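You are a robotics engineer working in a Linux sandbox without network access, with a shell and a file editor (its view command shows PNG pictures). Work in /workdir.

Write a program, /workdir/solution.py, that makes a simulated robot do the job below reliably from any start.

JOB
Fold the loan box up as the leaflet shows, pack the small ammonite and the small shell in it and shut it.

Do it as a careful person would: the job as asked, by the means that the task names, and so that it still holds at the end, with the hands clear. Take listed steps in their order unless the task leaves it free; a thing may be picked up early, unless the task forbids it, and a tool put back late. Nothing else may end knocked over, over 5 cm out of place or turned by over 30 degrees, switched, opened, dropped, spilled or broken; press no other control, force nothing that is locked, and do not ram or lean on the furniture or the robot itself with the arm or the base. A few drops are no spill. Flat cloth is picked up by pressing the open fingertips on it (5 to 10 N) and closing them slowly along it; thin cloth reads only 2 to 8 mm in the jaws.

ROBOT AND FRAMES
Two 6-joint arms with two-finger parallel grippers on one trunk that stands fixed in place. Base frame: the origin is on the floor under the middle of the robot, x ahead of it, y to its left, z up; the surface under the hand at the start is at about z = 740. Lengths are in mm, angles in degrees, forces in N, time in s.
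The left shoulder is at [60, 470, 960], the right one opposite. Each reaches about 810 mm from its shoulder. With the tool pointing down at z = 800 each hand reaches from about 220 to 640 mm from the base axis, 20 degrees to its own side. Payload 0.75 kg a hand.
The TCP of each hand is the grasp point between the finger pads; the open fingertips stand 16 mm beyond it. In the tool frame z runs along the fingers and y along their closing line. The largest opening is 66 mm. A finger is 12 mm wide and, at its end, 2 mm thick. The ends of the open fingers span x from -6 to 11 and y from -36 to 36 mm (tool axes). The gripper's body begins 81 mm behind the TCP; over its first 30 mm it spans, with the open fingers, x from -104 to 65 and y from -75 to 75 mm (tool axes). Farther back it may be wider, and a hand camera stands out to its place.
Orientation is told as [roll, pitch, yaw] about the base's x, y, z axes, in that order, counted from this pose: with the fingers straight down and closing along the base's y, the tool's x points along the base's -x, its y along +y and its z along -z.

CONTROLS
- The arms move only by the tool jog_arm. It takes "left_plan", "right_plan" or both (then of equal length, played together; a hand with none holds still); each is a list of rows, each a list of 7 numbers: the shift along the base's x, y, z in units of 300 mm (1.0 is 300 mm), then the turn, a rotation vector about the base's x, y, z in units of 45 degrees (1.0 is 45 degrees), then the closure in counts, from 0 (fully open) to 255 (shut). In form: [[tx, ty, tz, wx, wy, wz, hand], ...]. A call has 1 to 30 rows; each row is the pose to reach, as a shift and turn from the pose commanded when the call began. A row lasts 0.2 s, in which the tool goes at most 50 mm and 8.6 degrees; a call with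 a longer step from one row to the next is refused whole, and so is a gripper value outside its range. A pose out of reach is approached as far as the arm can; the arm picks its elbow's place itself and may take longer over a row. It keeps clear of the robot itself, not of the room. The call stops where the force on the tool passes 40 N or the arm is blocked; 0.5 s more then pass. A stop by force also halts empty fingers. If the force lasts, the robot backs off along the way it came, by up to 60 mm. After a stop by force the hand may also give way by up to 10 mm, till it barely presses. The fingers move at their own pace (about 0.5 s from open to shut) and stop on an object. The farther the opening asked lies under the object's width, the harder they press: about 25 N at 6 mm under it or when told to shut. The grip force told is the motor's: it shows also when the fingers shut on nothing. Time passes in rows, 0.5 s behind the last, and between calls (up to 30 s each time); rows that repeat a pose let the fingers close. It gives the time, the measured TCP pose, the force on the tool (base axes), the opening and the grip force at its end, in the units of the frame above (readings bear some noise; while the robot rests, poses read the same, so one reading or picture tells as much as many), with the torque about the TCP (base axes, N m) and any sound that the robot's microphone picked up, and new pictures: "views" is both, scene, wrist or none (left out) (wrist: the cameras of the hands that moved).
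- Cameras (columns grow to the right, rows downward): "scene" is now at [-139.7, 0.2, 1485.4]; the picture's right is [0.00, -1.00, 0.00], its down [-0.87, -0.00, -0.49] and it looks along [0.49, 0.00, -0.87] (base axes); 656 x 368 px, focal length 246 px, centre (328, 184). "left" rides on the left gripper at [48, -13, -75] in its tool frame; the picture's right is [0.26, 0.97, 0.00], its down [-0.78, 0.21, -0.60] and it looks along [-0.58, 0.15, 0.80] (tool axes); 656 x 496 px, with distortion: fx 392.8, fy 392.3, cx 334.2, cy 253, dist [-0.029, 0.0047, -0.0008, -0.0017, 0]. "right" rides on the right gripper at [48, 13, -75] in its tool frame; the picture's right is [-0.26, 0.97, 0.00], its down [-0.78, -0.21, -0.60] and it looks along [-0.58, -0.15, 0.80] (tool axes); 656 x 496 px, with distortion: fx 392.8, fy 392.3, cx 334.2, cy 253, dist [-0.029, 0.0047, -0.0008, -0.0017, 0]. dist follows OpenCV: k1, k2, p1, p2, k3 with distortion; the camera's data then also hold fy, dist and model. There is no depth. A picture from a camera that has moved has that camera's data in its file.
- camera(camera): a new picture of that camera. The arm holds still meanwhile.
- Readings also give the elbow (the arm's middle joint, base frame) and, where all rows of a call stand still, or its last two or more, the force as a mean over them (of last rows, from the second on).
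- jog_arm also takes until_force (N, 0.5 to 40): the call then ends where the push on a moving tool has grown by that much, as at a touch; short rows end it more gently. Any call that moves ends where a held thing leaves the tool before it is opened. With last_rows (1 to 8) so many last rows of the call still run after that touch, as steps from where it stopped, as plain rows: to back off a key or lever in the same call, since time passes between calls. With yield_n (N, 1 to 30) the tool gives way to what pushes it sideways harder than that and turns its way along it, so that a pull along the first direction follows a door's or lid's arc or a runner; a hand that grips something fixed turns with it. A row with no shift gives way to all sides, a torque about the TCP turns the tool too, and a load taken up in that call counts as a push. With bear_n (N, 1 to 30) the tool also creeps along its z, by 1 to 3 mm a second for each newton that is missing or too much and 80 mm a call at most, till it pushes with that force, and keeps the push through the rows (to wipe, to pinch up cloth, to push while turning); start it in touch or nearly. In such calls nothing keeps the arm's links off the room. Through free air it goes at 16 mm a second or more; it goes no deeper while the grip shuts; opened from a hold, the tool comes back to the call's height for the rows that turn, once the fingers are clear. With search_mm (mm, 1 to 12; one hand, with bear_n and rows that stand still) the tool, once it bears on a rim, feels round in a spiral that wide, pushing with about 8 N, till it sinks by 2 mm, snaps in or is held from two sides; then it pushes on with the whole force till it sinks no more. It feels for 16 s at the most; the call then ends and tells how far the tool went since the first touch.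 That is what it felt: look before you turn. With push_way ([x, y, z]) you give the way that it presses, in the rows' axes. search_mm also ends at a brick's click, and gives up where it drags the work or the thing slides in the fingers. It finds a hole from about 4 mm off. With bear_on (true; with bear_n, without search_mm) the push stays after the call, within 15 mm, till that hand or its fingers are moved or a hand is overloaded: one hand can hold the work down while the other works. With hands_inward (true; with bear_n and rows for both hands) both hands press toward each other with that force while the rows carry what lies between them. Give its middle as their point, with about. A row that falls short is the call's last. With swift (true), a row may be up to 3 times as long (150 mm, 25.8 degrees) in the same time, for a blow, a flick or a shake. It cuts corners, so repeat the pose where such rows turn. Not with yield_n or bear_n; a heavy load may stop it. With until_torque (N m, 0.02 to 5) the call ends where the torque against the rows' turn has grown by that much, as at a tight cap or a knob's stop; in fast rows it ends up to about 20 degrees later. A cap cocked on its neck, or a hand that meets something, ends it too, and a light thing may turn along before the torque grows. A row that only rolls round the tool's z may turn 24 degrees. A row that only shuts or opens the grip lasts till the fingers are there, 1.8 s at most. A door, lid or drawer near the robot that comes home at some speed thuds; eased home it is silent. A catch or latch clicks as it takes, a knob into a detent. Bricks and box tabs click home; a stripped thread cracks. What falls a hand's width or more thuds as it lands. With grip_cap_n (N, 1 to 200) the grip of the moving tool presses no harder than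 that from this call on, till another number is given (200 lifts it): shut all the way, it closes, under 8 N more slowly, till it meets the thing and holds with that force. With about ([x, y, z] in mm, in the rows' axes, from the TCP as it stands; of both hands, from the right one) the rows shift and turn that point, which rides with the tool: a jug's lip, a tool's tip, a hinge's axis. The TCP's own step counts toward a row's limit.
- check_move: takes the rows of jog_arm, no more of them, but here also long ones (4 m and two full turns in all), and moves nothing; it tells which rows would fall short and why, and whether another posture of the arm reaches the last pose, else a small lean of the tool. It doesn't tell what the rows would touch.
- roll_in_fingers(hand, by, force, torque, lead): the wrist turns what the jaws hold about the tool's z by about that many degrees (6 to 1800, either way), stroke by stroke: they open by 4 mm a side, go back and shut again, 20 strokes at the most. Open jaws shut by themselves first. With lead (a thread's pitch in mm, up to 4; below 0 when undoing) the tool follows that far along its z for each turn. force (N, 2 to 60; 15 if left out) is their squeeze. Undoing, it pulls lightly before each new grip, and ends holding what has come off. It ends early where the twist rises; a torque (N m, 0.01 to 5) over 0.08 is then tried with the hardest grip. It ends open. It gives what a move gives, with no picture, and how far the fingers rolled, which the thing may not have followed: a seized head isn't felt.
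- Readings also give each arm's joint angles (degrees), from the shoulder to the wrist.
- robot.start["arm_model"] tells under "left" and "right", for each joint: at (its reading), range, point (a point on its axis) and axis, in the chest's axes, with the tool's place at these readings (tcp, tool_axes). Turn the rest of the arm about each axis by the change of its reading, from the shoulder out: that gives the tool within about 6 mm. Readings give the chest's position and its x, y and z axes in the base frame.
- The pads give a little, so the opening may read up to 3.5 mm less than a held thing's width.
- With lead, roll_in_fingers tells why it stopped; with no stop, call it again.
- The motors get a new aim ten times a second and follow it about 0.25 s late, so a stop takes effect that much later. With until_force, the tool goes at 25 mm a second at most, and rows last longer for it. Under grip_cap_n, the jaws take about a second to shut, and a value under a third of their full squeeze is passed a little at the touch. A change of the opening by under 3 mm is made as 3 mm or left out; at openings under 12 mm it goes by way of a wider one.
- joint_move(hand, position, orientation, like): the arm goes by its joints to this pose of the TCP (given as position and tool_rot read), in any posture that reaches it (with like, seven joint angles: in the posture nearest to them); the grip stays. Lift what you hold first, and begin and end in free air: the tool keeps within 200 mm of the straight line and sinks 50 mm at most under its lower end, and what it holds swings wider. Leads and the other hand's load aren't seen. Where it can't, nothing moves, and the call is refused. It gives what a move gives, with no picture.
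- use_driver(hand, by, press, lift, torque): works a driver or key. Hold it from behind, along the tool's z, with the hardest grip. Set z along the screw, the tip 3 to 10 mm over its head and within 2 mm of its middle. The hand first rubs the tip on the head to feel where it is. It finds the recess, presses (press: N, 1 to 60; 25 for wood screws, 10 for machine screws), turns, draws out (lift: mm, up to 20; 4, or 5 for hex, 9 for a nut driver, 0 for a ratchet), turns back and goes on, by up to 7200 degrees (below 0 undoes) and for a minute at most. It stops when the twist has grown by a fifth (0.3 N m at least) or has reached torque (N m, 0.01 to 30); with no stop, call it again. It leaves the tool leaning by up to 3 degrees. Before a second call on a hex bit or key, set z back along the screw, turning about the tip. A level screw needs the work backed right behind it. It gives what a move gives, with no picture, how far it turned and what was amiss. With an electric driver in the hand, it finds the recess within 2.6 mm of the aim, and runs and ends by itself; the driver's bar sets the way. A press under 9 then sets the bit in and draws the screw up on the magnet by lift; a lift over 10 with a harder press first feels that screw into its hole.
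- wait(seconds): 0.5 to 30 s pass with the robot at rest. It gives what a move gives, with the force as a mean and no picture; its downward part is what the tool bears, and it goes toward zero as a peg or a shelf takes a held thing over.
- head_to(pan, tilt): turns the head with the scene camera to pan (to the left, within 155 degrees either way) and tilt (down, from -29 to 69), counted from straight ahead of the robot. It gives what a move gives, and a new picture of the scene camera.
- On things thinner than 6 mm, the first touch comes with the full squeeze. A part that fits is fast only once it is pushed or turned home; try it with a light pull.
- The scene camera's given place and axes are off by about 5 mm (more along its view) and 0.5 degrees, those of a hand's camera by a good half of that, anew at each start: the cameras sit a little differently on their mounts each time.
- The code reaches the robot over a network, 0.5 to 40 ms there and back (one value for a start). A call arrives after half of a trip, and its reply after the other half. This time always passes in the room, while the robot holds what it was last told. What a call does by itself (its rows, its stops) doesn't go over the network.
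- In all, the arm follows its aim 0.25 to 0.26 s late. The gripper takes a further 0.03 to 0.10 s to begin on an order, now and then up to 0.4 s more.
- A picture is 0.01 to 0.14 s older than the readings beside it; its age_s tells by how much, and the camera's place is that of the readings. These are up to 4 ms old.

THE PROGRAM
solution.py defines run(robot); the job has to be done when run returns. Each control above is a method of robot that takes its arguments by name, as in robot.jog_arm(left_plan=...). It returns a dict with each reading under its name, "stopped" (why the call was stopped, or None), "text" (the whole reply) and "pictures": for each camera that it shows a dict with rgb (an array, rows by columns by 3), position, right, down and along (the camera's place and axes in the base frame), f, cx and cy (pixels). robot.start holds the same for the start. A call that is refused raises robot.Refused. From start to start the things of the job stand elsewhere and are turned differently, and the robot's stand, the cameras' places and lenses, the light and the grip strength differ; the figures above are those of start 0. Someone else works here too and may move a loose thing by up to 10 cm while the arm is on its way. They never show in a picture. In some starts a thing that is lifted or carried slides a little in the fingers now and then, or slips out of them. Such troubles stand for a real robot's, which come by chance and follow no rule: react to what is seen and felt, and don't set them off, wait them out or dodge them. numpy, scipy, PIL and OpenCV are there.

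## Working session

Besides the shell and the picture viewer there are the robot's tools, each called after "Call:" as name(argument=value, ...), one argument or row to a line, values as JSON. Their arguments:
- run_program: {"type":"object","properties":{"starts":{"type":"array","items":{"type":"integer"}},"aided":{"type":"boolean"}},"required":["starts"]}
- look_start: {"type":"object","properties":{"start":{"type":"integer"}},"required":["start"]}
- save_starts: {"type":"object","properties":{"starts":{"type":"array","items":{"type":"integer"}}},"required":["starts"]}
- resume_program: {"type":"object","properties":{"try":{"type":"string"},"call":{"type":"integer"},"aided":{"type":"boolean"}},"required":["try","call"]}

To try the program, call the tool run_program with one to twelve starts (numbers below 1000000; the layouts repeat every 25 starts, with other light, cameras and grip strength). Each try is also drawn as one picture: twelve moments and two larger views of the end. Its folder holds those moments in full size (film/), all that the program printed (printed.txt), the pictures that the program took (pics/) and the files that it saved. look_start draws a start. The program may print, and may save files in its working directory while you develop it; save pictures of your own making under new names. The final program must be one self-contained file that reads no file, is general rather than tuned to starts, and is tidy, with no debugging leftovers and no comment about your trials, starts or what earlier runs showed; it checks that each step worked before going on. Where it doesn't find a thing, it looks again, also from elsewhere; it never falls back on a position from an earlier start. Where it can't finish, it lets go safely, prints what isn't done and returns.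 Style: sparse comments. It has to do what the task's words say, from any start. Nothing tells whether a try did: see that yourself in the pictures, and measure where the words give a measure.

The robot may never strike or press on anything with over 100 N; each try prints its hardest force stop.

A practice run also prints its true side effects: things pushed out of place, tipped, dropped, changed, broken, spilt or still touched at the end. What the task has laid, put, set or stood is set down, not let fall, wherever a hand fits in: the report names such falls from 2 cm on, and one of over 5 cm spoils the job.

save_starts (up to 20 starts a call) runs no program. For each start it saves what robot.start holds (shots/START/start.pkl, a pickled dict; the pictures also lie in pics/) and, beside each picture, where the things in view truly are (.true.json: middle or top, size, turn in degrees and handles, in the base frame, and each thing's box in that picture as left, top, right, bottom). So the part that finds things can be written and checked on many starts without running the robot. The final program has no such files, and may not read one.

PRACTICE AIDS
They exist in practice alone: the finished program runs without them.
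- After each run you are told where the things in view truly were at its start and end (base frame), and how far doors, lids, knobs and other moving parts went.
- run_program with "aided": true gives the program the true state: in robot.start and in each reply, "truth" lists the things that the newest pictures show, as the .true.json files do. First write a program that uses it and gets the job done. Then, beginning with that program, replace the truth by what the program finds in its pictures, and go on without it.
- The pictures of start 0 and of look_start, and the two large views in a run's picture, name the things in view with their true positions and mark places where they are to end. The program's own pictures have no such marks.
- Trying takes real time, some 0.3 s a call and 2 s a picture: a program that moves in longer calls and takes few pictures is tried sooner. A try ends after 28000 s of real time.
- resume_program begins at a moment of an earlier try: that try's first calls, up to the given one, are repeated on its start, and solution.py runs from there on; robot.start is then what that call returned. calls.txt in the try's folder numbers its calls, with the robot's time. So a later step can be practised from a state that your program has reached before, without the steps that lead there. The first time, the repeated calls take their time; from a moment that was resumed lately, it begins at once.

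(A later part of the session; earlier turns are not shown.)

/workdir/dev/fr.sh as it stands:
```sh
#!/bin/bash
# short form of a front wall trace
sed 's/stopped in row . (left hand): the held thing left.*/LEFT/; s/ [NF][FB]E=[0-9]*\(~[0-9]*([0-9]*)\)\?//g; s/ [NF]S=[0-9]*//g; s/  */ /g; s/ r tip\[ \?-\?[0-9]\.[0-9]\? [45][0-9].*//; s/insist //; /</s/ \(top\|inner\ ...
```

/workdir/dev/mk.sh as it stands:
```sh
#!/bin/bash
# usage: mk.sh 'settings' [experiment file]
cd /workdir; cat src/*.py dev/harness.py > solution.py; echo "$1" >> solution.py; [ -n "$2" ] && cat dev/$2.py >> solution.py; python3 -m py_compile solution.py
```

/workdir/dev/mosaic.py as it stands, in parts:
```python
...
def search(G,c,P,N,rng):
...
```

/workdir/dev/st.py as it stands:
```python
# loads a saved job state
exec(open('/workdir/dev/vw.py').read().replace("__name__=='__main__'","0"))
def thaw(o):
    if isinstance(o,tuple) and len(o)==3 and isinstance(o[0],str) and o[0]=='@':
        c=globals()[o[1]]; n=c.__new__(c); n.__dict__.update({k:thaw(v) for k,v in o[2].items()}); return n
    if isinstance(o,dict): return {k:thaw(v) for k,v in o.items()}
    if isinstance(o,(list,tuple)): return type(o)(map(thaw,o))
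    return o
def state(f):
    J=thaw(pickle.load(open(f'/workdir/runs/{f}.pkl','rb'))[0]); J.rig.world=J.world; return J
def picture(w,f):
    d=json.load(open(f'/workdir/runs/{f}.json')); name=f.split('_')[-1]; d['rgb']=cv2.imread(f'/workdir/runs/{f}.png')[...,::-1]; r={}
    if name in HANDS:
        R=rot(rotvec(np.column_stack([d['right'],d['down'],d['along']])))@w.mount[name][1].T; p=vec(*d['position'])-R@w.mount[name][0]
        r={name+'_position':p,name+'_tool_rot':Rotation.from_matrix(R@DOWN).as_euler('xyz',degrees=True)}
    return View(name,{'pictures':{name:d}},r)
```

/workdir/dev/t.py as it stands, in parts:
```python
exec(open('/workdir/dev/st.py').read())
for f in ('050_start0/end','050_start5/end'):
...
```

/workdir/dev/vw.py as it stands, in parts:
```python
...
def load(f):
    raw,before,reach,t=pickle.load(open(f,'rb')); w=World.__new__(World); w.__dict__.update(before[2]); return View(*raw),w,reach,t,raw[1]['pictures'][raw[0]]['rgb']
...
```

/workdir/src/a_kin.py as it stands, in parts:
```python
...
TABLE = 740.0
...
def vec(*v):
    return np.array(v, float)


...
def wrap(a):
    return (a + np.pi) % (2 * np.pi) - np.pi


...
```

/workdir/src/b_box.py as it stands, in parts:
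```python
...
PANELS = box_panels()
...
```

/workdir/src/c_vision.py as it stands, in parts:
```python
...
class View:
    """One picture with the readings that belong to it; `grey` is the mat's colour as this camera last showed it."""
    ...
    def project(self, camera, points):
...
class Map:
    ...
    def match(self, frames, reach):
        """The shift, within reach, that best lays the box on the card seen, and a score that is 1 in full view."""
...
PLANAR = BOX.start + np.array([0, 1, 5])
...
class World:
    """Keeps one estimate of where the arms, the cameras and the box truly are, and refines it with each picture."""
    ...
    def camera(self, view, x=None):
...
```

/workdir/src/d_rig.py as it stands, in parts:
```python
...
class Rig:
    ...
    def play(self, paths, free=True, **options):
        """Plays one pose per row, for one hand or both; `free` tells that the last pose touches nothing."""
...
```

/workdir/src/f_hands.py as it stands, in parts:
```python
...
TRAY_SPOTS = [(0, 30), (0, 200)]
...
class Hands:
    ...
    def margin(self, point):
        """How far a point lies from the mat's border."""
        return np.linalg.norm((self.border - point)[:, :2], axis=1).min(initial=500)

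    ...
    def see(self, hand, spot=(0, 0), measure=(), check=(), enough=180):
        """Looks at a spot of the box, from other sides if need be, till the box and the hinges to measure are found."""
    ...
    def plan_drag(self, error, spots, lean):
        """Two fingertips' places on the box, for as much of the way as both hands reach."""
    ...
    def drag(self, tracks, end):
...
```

```bash
cd /workdir && python3 - <<'EOF'
import cv2,numpy as np
d='runs/059_start3/pics/'
ims=[cv2.imread(d+n+'.png') for n in ('193_right','195_right','197_right','199_right')]
cv2.imwrite('m.png',cv2.resize(np.vstack([np.hstack(ims[:2]),np.hstack(ims[2:])]),None,fx=.85,fy=.85,interpolation=cv2.INTER_AREA))
EOF
sed -n '/see145/,/see160/p' runs/059_start3/log.txt | cut -c1-200; sed -n '/see114/,/see129/p' runs/059_start3/log.txt | cut -c1-200
```

```text
 see145 r 30 ok 194 211 0 box[-6.9  1.4] 0.9
  146 travel   r tip[107.8  -4.3  12.1] e[1.2 0.5 1.2] F[0.2 0.2 1. ] g66.1
  147 pry   r tip[106.3  -3.7  10. ] e[-0.3  0.9 -0.8] F[1.2 3.7 1. ] g66.1
  148 pry   r tip[106.9  -4.2   9.5] e[ 0.2  0.5 -1.3] F[-1.5 -2.6 -2.2] g66.1
  149 pry   r tip[106.9  -2.9   9.2] e[ 0.3  1.7 -1.6] F[ 0.3  0.6 -0.8] g66.1
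  150 pry   r tip[105.7  -5.   10.9] e[-0.9 -0.3  0. ] F[-0.3  0.4 -0.8] g66.1
  151 pry   r tip[106.9  -2.5  -1.8] e[ 2.2  2.1 -7.7] F[2.1 0.1 1.1] g66.1
  152 pry   l tip[-43.  -12.6   4.1] e[ 2.  -1.1 -0.6] F[-7.2  2.1 25.3] g18.7 r tip[44.8 18.1 33.1] e[-28.7  22.1 -15.6] F[-0.2  0.4 -0.8] g66.1
  153 pry   l tip[-43.1 -13.    4.1] e[ 1.9 -1.4 -0.7] F[ 2.  -0.  24.5] g18.7 r tip[84.9 -6.8 55.8] e[-0.1 -2.1 -1.2] F[-1.2 -2.4 -0.8] g66.1
  154 sweep   r tip[104.7  -6.   11.1] e[-0.5 -1.3  1. ] F[-0.2 -0.   1.1] g66.1
  155 sweep   r tip[39.2  2.6 17. ] e[-6.2  7.1 -8.2] F[1.7 2.8 0.8] g14.0
  157 sweep   r tip[66.7 -3.5 38.6] e[-0.5  1.2 -2.3] F[-1.9 -4.5 -1.8] g55.1
  158 sweep   r tip[70.6 -3.4 84. ] e[-1.6  1.2 -1.8] F[ 0.  -0.1 -2. ] g55.1
 see160 r 30 ok 171 209 5 box[-7.   1.2] 0.9 NS=21~8(0) NFE=-2~1(0) NBE=-5~1(0)
 see114 r 30 ok 172 186 0 box[-7.2  0. ] 0.1
  115 travel   r tip[-105.1   -2.9   12.4] e[1.5 1.7 1.3] F[-0.6 -0.7  0.9] g66.1
  116 pry   r tip[-105.3   -2.1   10.2] e[ 1.3  2.4 -0.9] F[4.5 4.1 0.4] g66.1
  117 pry   r tip[-104.8   -3.3   10.3] e[ 1.8  1.2 -0.8] F[4.5 3.5 1.1] g66.1
  118 pry   r tip[-104.4   -3.4    9.5] e[ 2.1  1.1 -1.7] F[4.3 3.7 0.4] g66.1
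  119 pry   r tip[-105.3   -4.2    9.9] e[ 1.2  0.3 -1.3] F[3.5 3.9 1.5] g66.1
  120 pry   r tip[-105.5   -3.1    5.3] e[-0.8  1.5 -0.8] F[-0.1  1.7 15.3] g65.3
  121 pry FS=51 box=(352,-6,175)  l tip[ 47.3 -13.5   4.1] e[ 2.2 -2.1 -0.7] F[ 8.4 -1.5 22.8] g20.0 r tip[-78.6   1.4  43.6] e[-4.8  5.9 -5.3] F[-14.7  -4.5   8.1] g66.1
  122 pry FS=22  l tip[ 47.3 -13.4   4.2] e[ 2.2 -2.  -0.7] F[ 0.7  0.7 21.7] g20.0 r tip[-83.6  -5.1  55.7] e[ 1.4 -0.6 -1.6] F[3.3 4.  0.5] g66.1
  123 sweep   r tip[-104.5   -6.6    8.8] e[ 0.7 -2.  -1.6] F[3.8 4.3 1.4] g66.1
  124 sweep FS=136 FFE=-2 FBE=-2  r tip[-47.3  -5.4  28.9] e[-1.9 -0.7  3.3] F[-3.8 -2.1  6.9] g14.0
  125 sweep FFE=-5 FBE=-5 
  126 sweep FS=80 FFE=-1 FBE=-1  r tip[-67.6  -4.7  38.6] e[-0.5 -0.1 -2.6] F[3.1 3.4 1.2] g55.3
  127 sweep   r tip[-70.8  -4.   82.8] e[ 1.3  0.6 -3.4] F[-0.2 -1.  -1.8] g55.3
 see129 r 30 ok 170 194 2 box[-7.   1.2] 0.2 FS=80~0(80) FFE=-1~0(-1) FBE=1~0(-1)
```

View /workdir/m.png

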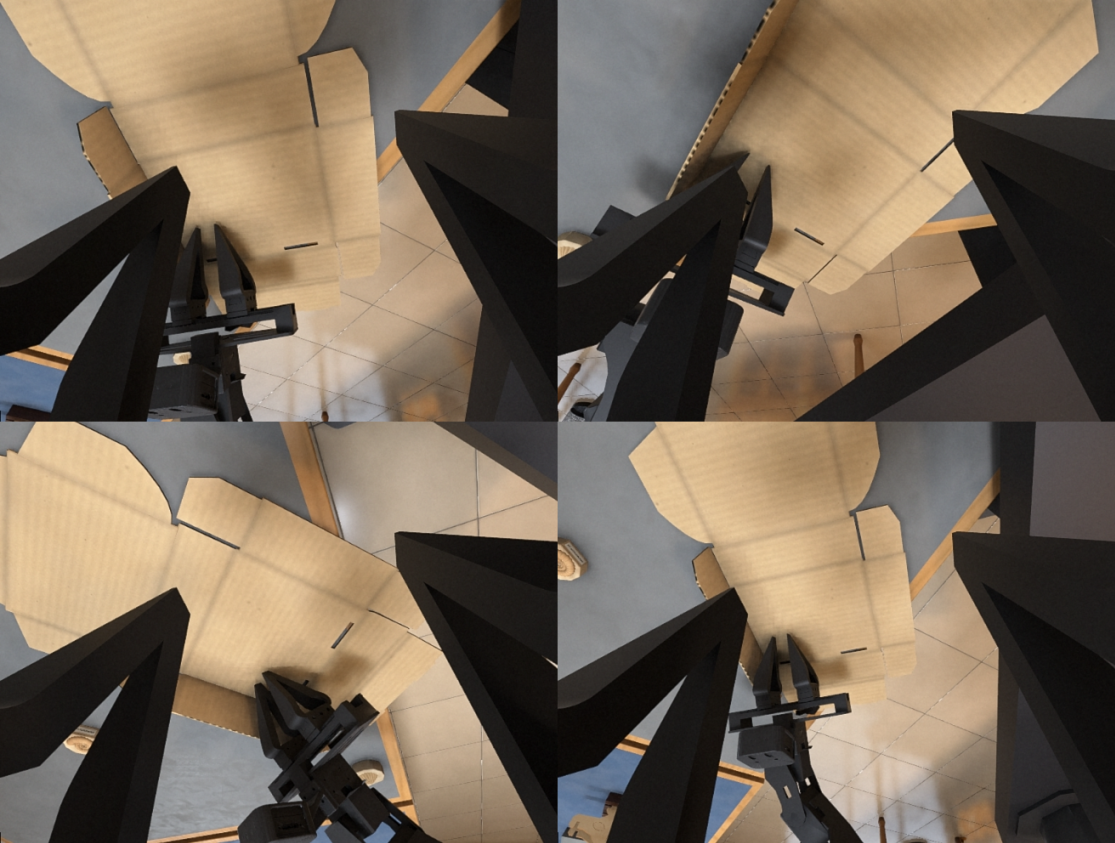

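```bash
cd /workdir && cat > /tmp/a.py <<'EOF'
exec(open('/workdir/dev/st.py').read())
import glob
tiles=[]
for s in range(25):
    st=pickle.load(open(f'/workdir/shots/{s}/start.pkl','rb'))
    w=World(st); v=View('scene',st,st)
    x,y=np.meshgrid(np.arange(800,150,-4.),np.arange(600,-600,-4.),indexing='ij')
    at=v.project(v.given,np.stack([x,y,x*0+740],-1)).astype(np.float32)
    im=cv2.remap(st['pictures']['scene']['rgb'][...,::-1].copy(),at[...,0],at[...,1],cv2.INTER_LINEAR)
    for (bx,by) in ((397,10),):
        for P in PANELS.values():
            p=P.solids[0][:len(P.solids[0])//2]; q=np.stack([(600-(by-p[:,1]))/4,(800-(bx-p[:,0]))/4],1)
            cv2.polylines(im,[q.round().astype(np.int32)],True,(0,0,255),1)
    cv2.putText(im,str(s),(5,20),0,.6,(0,255,0),2); tiles.append(im)
cv2.imwrite('/workdir/m.png',np.vstack([np.hstack(tiles[i:i+5]) for i in range(0,25,5)]))
EOF
python3 /tmp/a.py
```

```text
(no output)
```

View /workdir/m.png

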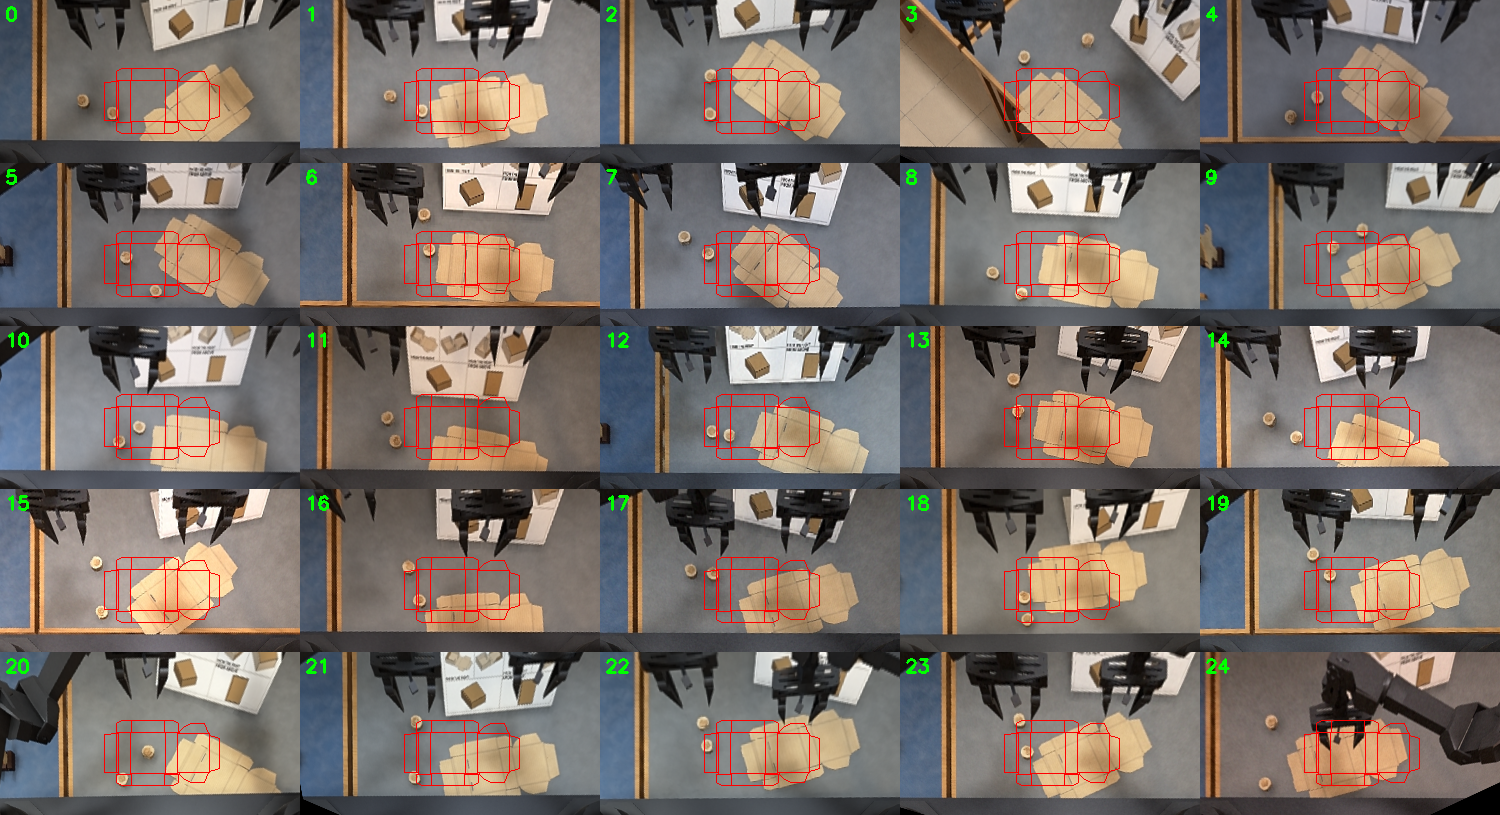

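```bash
cd /workdir && cat > /tmp/a.py <<'EOF'
exec(open('/workdir/dev/st.py').read())
import glob,re
for d in sorted(glob.glob('/workdir/runs/05[79]_start*')):
    n=d.split('/')[-1]
    try: J=state(n+'/s2')
    except Exception: continue
    out=[round(J.margin(vec(397-140,10-s,TABLE))) for s in (0,30,60,90)]
    L=open(d+'/log.txt').read().split('\n'); box=None; seq=[]; dr=False
    for l in L:
        m=re.search(r'box=\((-?\d+),(-?\d+),(-?\d+)\)',l)
        if m: box=np.array(list(map(int,m.groups())),float)
        if re.match(r'  \d+ drag',l): dr=True
        m=re.match(r' see\d+ r \d+ ok .*?box\[ *(\S+) +(\S+?) *\] (\S+)',l)
        if m and dr: e=box+np.array(list(map(float,m.groups()))); seq.append(f'({e[0]:.0f},{e[1]:.0f},{e[2]%360-180:.0f})'); dr=False
        if l.startswith('== s'): seq.append('|')
    print(n[4:],out,''.join(seq).strip('|'))
EOF
python3 /tmp/a.py
```

```text
start14 [458, 488, 500, 500] (340,-12,-3)|(394,7,-1)|(357,7,-1)(352,6,-1)
start15 [71, 101, 127, 97] (356,-28,10)(345,-9,2)|(388,5,2)(392,7,2)|(355,6,0)
start16 [410, 440, 470, 500] (341,-12,2)|(388,7,2)(392,8,2)|(358,5,0)(353,6,-0)
start17 [414, 444, 474, 500] (347,-16,4)(344,-8,1)|(394,8,0)|(356,7,-1)
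start18 [358, 388, 418, 448] (357,-15,3)(346,-6,1)|(390,6,-1)|(358,5,-1)(353,5,-1)
start19 [115, 144, 174, 196] (349,-24,8)(344,-9,2)|(388,6,0)(393,7,1)|(358,6,-0)(351,6,-0)
start9 [258, 288, 318, 348] (346,-23,7)(345,-9,1)|(391,7,0)|(356,6,-0)|||(394,106,2)(351,112,1)|(352,114,-1)
start20 [302, 332, 362, 392] (349,-18,-0)(346,-6,0)|(397,9,-1)|(358,6,-2)(354,7,-1)|||(395,111,2)(350,116,1)|(349,114,-1)
start21 [358, 388, 418, 448] (346,-16,3)|(392,6,0)|(358,6,-0)(352,6,-0)|||(395,107,2)(348,114,2)
start22 [402, 432, 462, 492] (353,-21,5)(345,-9,1)|(394,4,-1)|(359,6,-1)(352,4,-1)|||(395,104,0)(352,113,1)|(355,110,-1)(355,111,-1)(354,110,-1)(351,113,-1)
start23 [358, 388, 418, 448] (347,-22,10)(347,-11,4)|(383,2,3)(388,5,3)(391,6,3)|(360,5,1)(352,5,0)|||(388,105,2)(394,112,2)(355,114,1)(347,114,0)
start24 [500, 500, 500, 500] (351,0,2)|(397,8,-1)|(357,8,-1)(349,6,0)|||(393,110,2)(350,116,2)|(347,114,0)
start3 [16, 42, 71, 101] (349,-2,-6)(346,-4,-3)|(397,9,-2)
start39 [462, 492, 500, 500] (343,-11,-3)|(395,5,-1)|(359,5,-1)(353,6,-1)|||(384,99,11)(389,111,6)(389,111,6)(390,111,6)(390,111,5)(392,112,5)(392,114,5)(392,113,5)(392,113,5)
start40 [55, 85, 115, 129] (354,-23,10)(345,-8,2)|(390,6,2)(393,8,1)|(360,6,-1)(352,5,-1)|||(394,107,1)(353,114,1)(348,114,0)
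start41 [422, 452, 482, 500] (340,-12,1)|(391,7,2)|(355,5,1)|||(396,106,1)(351,114,1)
start42 [410, 440, 470, 500] (346,-17,5)(344,-7,1)|(391,7,2)|(358,5,0)(352,6,-0)|||(394,109,2)(350,114,1)|(348,114,-0)
start43 [358, 388, 418, 448] (359,-14,2)(347,-7,0)|(390,4,0)(393,7,0)|(358,6,-0)(352,6,-1)|||(389,102,1)(393,113,1)(353,114,0)(346,115,-0)
start44 [115, 144, 158, 129] (351,-18,6)(345,-9,1)|(391,6,1)|(355,7,-0)|||(390,108,2)(392,111,2)(347,114,2)
```

```bash
cd /workdir && grep -n "== s7" runs/059_start39/log.txt; sed -n '/== s7/,/see291/p' runs/059_start39/log.txt | cut -c1-200; ls runs/059_start39/; sed -n 282,296p runs/059_start39/calls.txt | cut -c1-300
```

```text
182:== s7 call 283 t=632
== s7 call 283 t=632
  284 travel  <89.4 85.5 93.7 tab 7.4,-0.7 G0.0> 
  285 travel  <89.4 85.5 93.7 tab 7.4,-0.7 G25.8> 
  286 travel  <89.4 85.5 93.7 tab 7.4,-0.7 G25.6> 
  287 travel  <89.4 85.5 93.7 tab 7.4,-0.7 G25.3> 
  288 drag box=(381,91,-169) <89.4 85.5 93.7 tab 7.4,-0.7 G25.7> 
  289 drag box=(381,93,-170) <89.4 85.5 93.7 tab 7.4,-0.7 G26.1> 
  290 travel  <89.4 85.5 93.7 tab 7.4,-0.7 G25.4> 
 see291 r 30 ok 225 222 51 box[2.7 5.9] 0.7 top=90~3(86) inner=90~3(94) FBE=91~3(86)
calls.txt
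end.pkl
film
film.png
log.txt
pics
printed.txt
s1.pkl
s2.pkl
s3.pkl
s4.pkl
s5.pkl
s6.pkl
s7.pkl
solution.py
view283_30.pkl
282 631.8 s jog_arm
283 631.8 s camera
284 634.2 s jog_arm
285 639.5 s jog_arm
286 646.1 s jog_arm
287 648.5 s jog_arm
288 655.1 s jog_arm
289 656.7 s jog_arm
290 662.2 s jog_arm
291 662.2 s camera
292 664.2 s jog_arm
293 665.8 s jog_arm
294 671.3 s jog_arm
295 674.9 s jog_arm
296 680.4 s jog_arm
```

```bash
cd /workdir && cat > dev/e64.py <<'EOF'
def experiment(J):
    rig=J.rig; play=rig.play
    def chunks(paths,free=True,**o):
        if len(paths)<2: return play(paths,free,**o)
        n=len(paths['left'])
        for a,b in ((0,5),(5,9),(9,n-6),(n-6,n-5),(n-5,n)):
            if b>a: play({h:p[a:b] for h,p in paths.items()},free,**o)
            if b==5: rig.robot.camera(camera='scene'); rig.robot.camera(camera='left')
    rig.play=chunks
    for _ in range(2):
        error = vec(397,115,np.pi) - J.world.x[PLANAR]; error[2]=wrap(error[2])
        J.drag(*J.plan_drag(error,TRAY_SPOTS,20)); J.see("right",(0,40))
EOF
dev/mk.sh 'TRACE={"drag","chunks"}; TAIL=1; FROM="059_start39/s7"' e64
```

```text
(no output)
```

Call:
resume_program(
  try="059_start39",
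  call=283,
  aided=true,
)

```text
start 39: the program ran to its end; ended at 684 s after 25 calls; force stops 0; side effects: none; picture: runs/060_start39/film.png
truly, at the start (base frame, mm): loan box middle [275.0, -99.0, 741.0], turned 161.0 degrees; small ammonite middle [335.0, 208.0, 751.0], turned -67.0 degrees; loan box inside top [275.0, -100.0, 743.0], turned 161.0 degrees; small shell middle [407.0, 313.0, 751.0], turned -27.0 degrees; loan box left front ear middle [407.0, -44.0, 741.0], turned to -0.0 degrees (shut 90.0, open 0.0); loan box front wall middle [306.0, -10.0, 741.0], turned to -0.0 degrees (shut 90.0, open 0.0); loan box left side middle [375.0, -134.0, 741.0], turned to -0.0 degrees (shut 90.0, open 0.0); loan box wall top middle [316.0, 16.0, 741.0], turned to -0.0 degrees (shut 90.0, open 0.0); loan box inner wall middle [325.0, 42.0, 741.0], turned to 0.0 degrees (shut 90.0, open 0.0); loan box left back ear middle [344.0, -222.0, 741.0], turned to 0.0 degrees (shut 90.0, open 0.0); loan box back wall middle [244.0, -187.0, 741.0], turned to -0.0 degrees (shut 90.0, open 0.0); loan box right front ear middle [207.0, 26.0, 741.0], turned to -0.0 degrees (shut 90.0, open 0.0); loan box lid middle [215.0, -271.0, 741.0], turned to -0.0 degrees (shut 90.0, open 0.0); loan box left lid wing middle [304.0, -305.0, 741.0], turned to 0.0 degrees (shut 90.0, open 0.0); box leaflet middle [693.0, -71.0, 873.0], turned -78.0 degrees; loan box lid flap middle [187.0, -350.0, 741.0], turned to 0.0 degrees (shut 90.0, open 0.0)
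truly, at the end (base frame, mm): loan box middle [385.0, 106.0, 742.0], turned -175.0 degrees; small ammonite middle [319.0, 270.0, 751.0], turned -67.0 degrees; loan box inside top [385.0, 105.0, 743.0], turned -175.0 degrees; small shell middle [407.0, 313.0, 751.0], turned -27.0 degrees; loan box left back ear middle [445.0, 43.0, 766.0], turned to 85.9 degrees (shut 90.0, open 0.0); loan box left side middle [467.0, 113.0, 766.0], turned to 89.0 degrees (shut 90.0, open 0.0); loan box right back ear middle [336.0, 35.0, 766.0], turned to 86.8 degrees (shut 90.0, open 0.0); loan box inner wall middle [380.0, 168.0, 767.0], turned to 93.7 degrees (shut 90.0, open 0.0); loan box wall top middle [380.0, 172.0, 791.0], turned to 85.5 degrees (shut 90.0, open 0.0); loan box back wall middle [393.0, 13.0, 742.0], turned to -0.0 degrees (shut 90.0, open 0.0); loan box front wall middle [379.0, 175.0, 766.0], turned to 89.4 degrees (shut 90.0, open 0.0); loan box right side middle [303.0, 100.0, 766.0], turned to 89.0 degrees (shut 90.0, open 0.0); loan box left front ear middle [432.0, 176.0, 767.0], turned to 89.6 degrees (shut 90.0, open 0.0); loan box right front ear middle [327.0, 168.0, 767.0], turned to 89.6 degrees (shut 90.0, open 0.0); loan box lid middle [400.0, -75.0, 741.0], turned to 0.0 degrees (shut 90.0, open 0.0); loan box left lid wing middle [495.0, -70.0, 742.0], turned to 1.4 degrees (shut 90.0, open 0.0)
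truly, parts that move: loan box left front ear turns from 90 (shut) to 0 (open) degrees: -0 at the start, -11.1 to 147.4 on the way, 89.6 at the end; loan box front wall turns from 90 (shut) to 0 (open) degrees: -0 at the start, -2.2 to 91.1 on the way, 89.4 at the end; loan box left side turns from 90 (shut) to 0 (open) degrees: -0 at the start, -0 to 139.9 on the way, 89 at the end; loan box wall top turns from 90 (shut) to 0 (open) degrees: -0 at the start, -0.1 to 85.9 on the way, 85.5 at the end; loan box inner wall turns from 90 (shut) to 0 (open) degrees: 0 at the start, 0 to 115.2 on the way, 93.7 at the end; loan box left back ear turns from 90 (shut) to 0 (open) degrees: 0 at the start, -11.1 to 147.8 on the way, 85.9 at the end; loan box back wall turns from 90 (shut) to 0 (open) degrees: -0 at the start, -1.4 to 0.3 on the way, -0 at the end; loan box right front ear turns from 90 (shut) to 0 (open) degrees: -0 at the start, -14.8 to 149.5 on the way, 89.6 at the end
```

```bash
cd /workdir && cat runs/060_start39/log.txt | sed 's/  */ /g' | cut -c1-220
```

```text
 284 chunks r tip[162.2 153.4 134.4] e[-2.1 -1.6 1.4] F[-2.6 -1.4 0.3] g0.0
 285 chunks l tip[-0.9 29.5 7.3] e[-0.9 -0.4 -0.2] F[-0.5 0.4 0.8] g0.0
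 286 chunks r tip[ 36. 192. 89.4] e[ 34.7 -10.1 82.7] F[1.6 0.3 0.6] g0.0
 287 chunks r tip[ 1.2 200.7 6.7] e[ 1.2 0.7 -0.8] F[-0.9 0. 0.4] g0.0
 288 chunks l tip[-0.7 29.7 0.9] e[-0.7 -0.3 -0.6] F[-0.9 -2. 14.1] g0.0 r tip[ -0.1 202.8 0.4] e[ 0. 2.7 -1.1] F[ 2.2 1.7 17.4] g0.0
 291 chunks box=(367,-17,-154) l tip[-9.4 8.7 1. ] e[ 3.8 -1.3 -0.4] F[2.3 6.2 6.7] g0.0 r tip[ -1.6 187.5 0.7] e[-2.1 8.2 -0.9] F[-0.6 6. 13.5] g0.0
 292 chunks box=(380,93,-169) l tip[-74.3 -88.3 1.3] e[ 3.9 -1.3 -0.1] F[2.3 3.1 9.4] g0.0 r tip[-4.9 76.8 0.9] e[-6.8 13.7 -0.7] F[ 1.2 7.7 12.2] g0.0
 293 chunks l tip[-74.3 -88.3 1.2] e[ 3.9 -1.5 -0.2] F[2.5 0.6 7.6] g0.0 r tip[-4.9 76.8 0.7] e[-6.8 13.6 -0.8] F[-0.1 5.6 12.6] g0.0
 294 chunks box=(380,95,-169) l tip[-78.2 -86.1 35.3] e[-0. 0.6 -1.2] F[ 0.1 -0.5 -1.7] g0.0 r tip[ 0. 60. 36.8] e[-2.1 -3. 0.3] F[-1.2 0.2 -1.3] g0.0
 295 chunks r tip[ 33.9 172.1 184.2] e[-0.6 -1. -0.7] F[1.9 3.9 0. ] g65.8
 see296 r 30 ok 219 219 51 box[2.3 5.2] -0.3 top=90~3(86) inner=90~3(94) FBE=91~3(86)
 297 chunks r tip[ 76.4 298.8 215. ] e[-0.6 -0.5 0.2] F[-2.6 -0.7 0.1] g65.8
 298 chunks l tip[ 1.9 28.9 8.2] e[ 1.8 -1. 0.7] F[-1.1 0. 1.3] g0.0
 299 chunks l tip[ 0.5 30.8 7. ] e[ 0.5 0.8 -0.5] F[ 1.1 -2.6 1.3] g0.0
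 300 chunks r tip[ 1. 199.1 6.9] e[ 0.9 -0.9 -0.6] F[-0.4 0.5 0.4] g0.0
 301 chunks l tip[-1.2 31.4 0.8] e[-1.2 1.4 -0.7] F[ 2.7 -1.7 12.3] g0.0 r tip[ -0.1 199.9 0.9] e[-0.1 -0.1 -0.6] F[-0.8 1.8 14.1] g0.0
 304 chunks box=(385,106,-175) l tip[-6.3 19.3 1.4] e[ 5.2 1.6 -0.1] F[2.2 4.4 7.7] g0.0 r tip[ 17.3 189.2 1.1] e[-2.8 4.5 -0.4] F[-6. 1.2 6.6] g0.0
 305 chunks l tip[-6.6 18.8 1. ] e[ 4.9 1.1 -0.5] F[2.1 2.6 5.7] g0.0 r tip[ 18.4 188.5 1.1] e[-1.7 3.7 -0.4] F[-3.8 -1.6 5.1] g0.0
 306 chunks l tip[-12.8 17.6 35.1] e[-1.3 -0.1 -1.4] F[ 0.7 1. -1.8] g0.0 r tip[ 19.3 184.7 36.1] e[-0.8 -0.1 -0.4] F[-1.2 0. -1.6] g0.0
 307 chunks r tip[ 33.7 173. 184.7] e[-0.8 -0.2 -0.2] F[ 2.6 3. -0.4] g65.8
 see308 r 30 ok 218 217 11 box[3.1 6.2] -0.1 top=90~3(86) inner=90~3(94) FBE=91~3(86)
```

```bash
cd /workdir && dev/fr.sh 059_start39 | sed -n '/== s6/,/== s7/p' | cut -c1-190 | tail -42
```

```text
 243 bend_rim l tip[ -45.3 -107.9 33.3] F[ 1.6 -1. 0.9] g43.7
 244 bend_rim front=43 inner=13 l tip[ -45.7 -106.7 33.7] F[ 2.5 -1.6 2.6] g2.3
 245 bend_rim front=9 top=76 inner=30 l tip[ -46.1 -119.8 8.8] F[ 3.5 -5.1 7.8] g3.6
 246 bend_rim top=79 
 247 bend_rim front=34 top=61 inner=13 l tip[ -46.1 -111. 28.4] F[-1.8 2.3 -0.3] g2.3
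 248 bend_rim front=28 top=44 inner=15 l tip[ -46.4 -109.7 28.6] F[-3. 3.2 -1.9] g30.4
 249 bend_rim inner=18 l tip[-45.3 -95.4 102.4] F[ 0.3 -0.7 -1.6] g30.4
 see251 l 30 ok 213 235 0 box[1.1 3.1] 0.2 front=27~1(28) top=51~4(44) inner=12~4(18)
 254 roll_rim front=88 
 255 front=90 l tip[-46.7 -52.4 58.4] F[ 2.8 -3. 1. ] g52.0 r tip[ 0.1 35.8 4.3] F[-0.3 -0.5 22.6] g19.8
 256 top=48 inner=25 l tip[-46.5 -50. 53.8] F[ 2.3 -4.4 1. ] g49.1 r tip[ 0.1 35.7 4.3] F[-0.7 0.5 21.9] g19.8
 257 top=46 inner=46 l tip[-46.7 -50.2 47.9] F[ 1.5 -2.5 4.4] g43.4 r tip[ 0.1 35.8 4.3] F[-0.3 -1.3 19.9] g19.5
 258 top=42 inner=64 l tip[-47. -51.1 43.8] F[ 2.7 -4. 8.7] g40.3 r tip[ 0.1 35.8 4.3] F[-0.3 -1.5 20.8] g19.5
 259 top=38 inner=81 l tip[-47.6 -53.6 37.3] F[ 5.1 -6.3 13. ] g36.1 r tip[ 0. 35.8 4.2] F[-0.4 -0.7 18.6] g19.5
 260 top=36 inner=92 l tip[-48. -55.2 33. ] F[ 3.3 -4.8 18.8] g32.0 r tip[ 0. 35.9 4.2] F[-0.5 -2.3 20. ] g19.5
 261 top=38 inner=102 l tip[-48.9 -58.3 30. ] F[ 6.4 -8.4 24. ] g25.7 r tip[ 0.1 35.9 4.3] F[ 0.3 -1.2 20.2] g19.5
 262 <89.8 41.7 107.7 tab 30.1,10.8 G27.1> l tip[-49.1 -61.2 29.5] F[ 4.5 -4.8 17.8] g20.3 r tip[ 0.1 35.9 4.3] F[-1.3 0.5 22.1] g19.2
 263 <90.1 51.9 108.8 tab 21.9,5.6 G10.0> l tip[-49.3 -63.2 26.7] F[ 3.6 -3.7 15. ] g16.6 r tip[ 0.1 35.9 4.4] F[-0.9 2.2 21.2] g19.2
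 [264] stopped in row 20 (left hand): the held thing left the tool; the commanded pose is now the measured one
 264 <90.3 64.6 115.2 tab 6.2,1.5 G33.0> l tip[-50.5 -67.1 14.1] F[0.6 0.1 3.4] g8.1 r tip[ 0.3 35.5 4.7] F[0.3 2.2 6.4] g19.2
 265 <90.3 64.6 115.2 tab 6.2,1.5 G17.7> l tip[-50.7 -66.8 14. ] F[-1.1 -1.9 11.3] g8.3 r tip[ 0. 35.8 4.5] F[-1.4 -1.8 16.8] g19.0
 266 let_go box=(354,0,179) <90.3 64.6 115.1 tab 6.3,1.5 G17.4> r tip[-3.4 31.8 40.1] F[-1.2 -0.7 -2.8] g12.2
 267 seat_tabs <90.3 64.7 115.1 tab 6.2,1.5 G17.8> r tip[ 56.2 -62.3 68.7] F[1.5 2.2 0.5] g0.0
 268 seat_tabs <90.3 64.7 115.1 tab 6.2,1.5 G17.2> r tip[ 55. -62.7 63.4] F[0.3 0.5 0. ] g0.0
 269 seat_tabs <90.3 64.7 115.1 tab 6.2,1.5 G16.9> r tip[ 56.3 -62.9 63.5] F[-1.4 -1.1 -0.6] g0.0
 270 seat_tabs <90.3 64.7 115.1 tab 6.2,1.5 G17.6> r tip[ 56. -63. 63.6] F[-1.3 -4.2 -2.3] g0.0
 271 seat_tabs <90.3 64.7 115.1 tab 6.2,1.5 G17.3> r tip[ 56. -63. 63.6] F[-1.8 -3. 0.9] g0.0
 272 <90.2 66.2 113.7 tab 6.2,1.4 G17.5> l tip[-50.3 -66.7 14. ] F[-1. -3.3 3.9] g8.3 r tip[ 57.2 -62. 52.7] F[0.3 2.7 9.8] g0.0
 273 tilt=2 <90.1 67.7 112.3 tab 6.2,1.2 G17.7> l tip[-50.4 -67. 14. ] F[-0.3 -3.6 3.9] g8.6 r tip[ 57.2 -63.1 52.8] F[ 0.9 2. 13.1] g0.0
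 274 <90.1 67.8 112.2 tab 6.2,1.2 G17.8> l tip[-50.4 -67.1 14. ] F[-0.9 -2.7 4.4] g8.6 r tip[ 57.2 -63.3 52.8] F[ 0.4 1.3 12.3] g0.0
 275 <90.0 68.6 111.4 tab 6.2,1.1 G17.5> l tip[-50.2 -66.8 13.7] F[-1.6 -1.5 4.4] g8.3 r tip[ 57.4 -62.5 51.3] F[ 0.6 1.2 17.3] g0.0
 276 tilt=0 <90.0 70.5 109.6 tab 6.2,0.9 G18.4> l tip[-50.1 -66.7 13.5] F[ 0.2 -1.8 2.4] g8.6 r tip[ 57.5 -62.2 51.1] F[-1.6 1. 21.6] g0.0
 [277] heard: click, click
 277 box=(352,-1,178) <89.7 85.7 93.6 tab 7.3,-0.8 G0.2> l tip[-46.2 -63.8 11. ] F[ 0.1 -0.6 1.5] g12.5 r tip[ 57.6 -61.8 49.5] F[ 0.8 1. 21.8] g0.0
 278 <89.9 85.9 93.6 tab 7.1,-0.8 G0.1> l tip[-44. -62.5 11. ] F[ 1. -0.7 0.8] g15.6 r tip[ 57.7 -61.6 49.5] F[-1.1 -0.6 18.6] g0.0
 279 <89.9 85.9 93.6 tab 7.1,-0.8 G0.1> l tip[-43.9 -61.9 11.1] F[1.1 0.8 0.3] g29.6 r tip[ 57.7 -61.6 49.5] F[-0.4 1. 18.8] g0.0
 280 seat_tabs box=(367,-34,-152) <89.4 85.5 93.7 tab 7.4,-0.7 G0.1> r tip[ 53.8 95.7 102.6] F[-1.4 -2.7 -1.2] g0.0
 281 seat_tabs <89.4 85.5 93.7 tab 7.4,-0.7 G0.1> l tip[-44.4 -63.2 80.3] F[ 0.6 -0.7 -1.8] g29.6
 282 travel <89.4 85.5 93.7 tab 7.4,-0.7 G0.1> 
 see283 l 30 NO 24 286 5 
 see283 l 130 ok 329 325 3 box[2.1 4.6] 0.3 front=89~1(89) top=90~1(86) inner=90~1(94)
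== s7 call 283 t=632
```

```bash
cd /workdir && cat > dev/moved.py <<'EOF'
# box displacements outside of drags
import sys,glob,re,numpy as np
for d in sorted(glob.glob(f'/workdir/runs/{sys.argv[1]}_start*')):
    box=None; out=[]
    for l in open(d+'/log.txt'):
        m=re.search(r'box=\((-?\d+),(-?\d+),(-?\d+)\)',l)
        t=re.search(r'tilt=(\d+)',l)
        if t and int(t[1])>5: out.append(' '.join(l.split()[:2])+' tilt'+t[1])
        if not m: continue
        b=np.array(list(map(int,m.groups())))
        if box is not None and ' drag ' not in l:
            e=b-box; e[2]=(e[2]+180)%360-180
            if np.abs(e).max()>5: out.append(' '.join(l.split()[:2])+str(e))
        box=b
    print(d.split('/')[-1],*out)
EOF
python3 dev/moved.py '05[1279]'
```

```text
051_start0
051_start2
051_start4
051_start5
051_start6
051_start7
052_start10
052_start11
052_start12
052_start13
052_start14 316 seat_tabs tilt12 317 travel[ -1 -17   0] 348 seat_tabs tilt12 349 travel[ -6 -18   1]
052_start2
052_start8 349 let_go tilt9 418 withdraw[ 0 22  0]
052_start9
057_start14 290 seat_tabs tilt12 290 seat_tabs[1 6 0] 291 travel[-15  -1  -3]
057_start15
057_start16 362 seat_tabs tilt12 362 seat_tabs[ 3  7 -2] 363 travel[-11  -4   1] 365 travel[ 6 15 -1]
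057_start17 310 seat_tabs tilt12 310 seat_tabs[-2 11  1] 311 travel[-7 -8  0]
057_start18 353 seat_tabs tilt11 354 travel[-10  -8   2]
057_start19 125 pry[-6 -5 -4]
057_start3
057_start9 321 seat_tabs tilt11 321 seat_tabs[ 0  9 -1] 322 travel[-7 -7  1]
059_start20 128 pry[-5 -6 -4] 334 sweep[7 3 0] 450 pick[ 3 -9  3]
059_start21 123 pry[-5 -6 -4]
059_start22 133 pry[-5 -6 -4]
059_start23 321 insist[-11  -1   1] 349 insist tilt6
059_start24
059_start3
059_start39 280 seat_tabs[ 15 -33  30]
059_start40
059_start41
059_start42
059_start43
059_start44 328 insist[-9  0  1]
```

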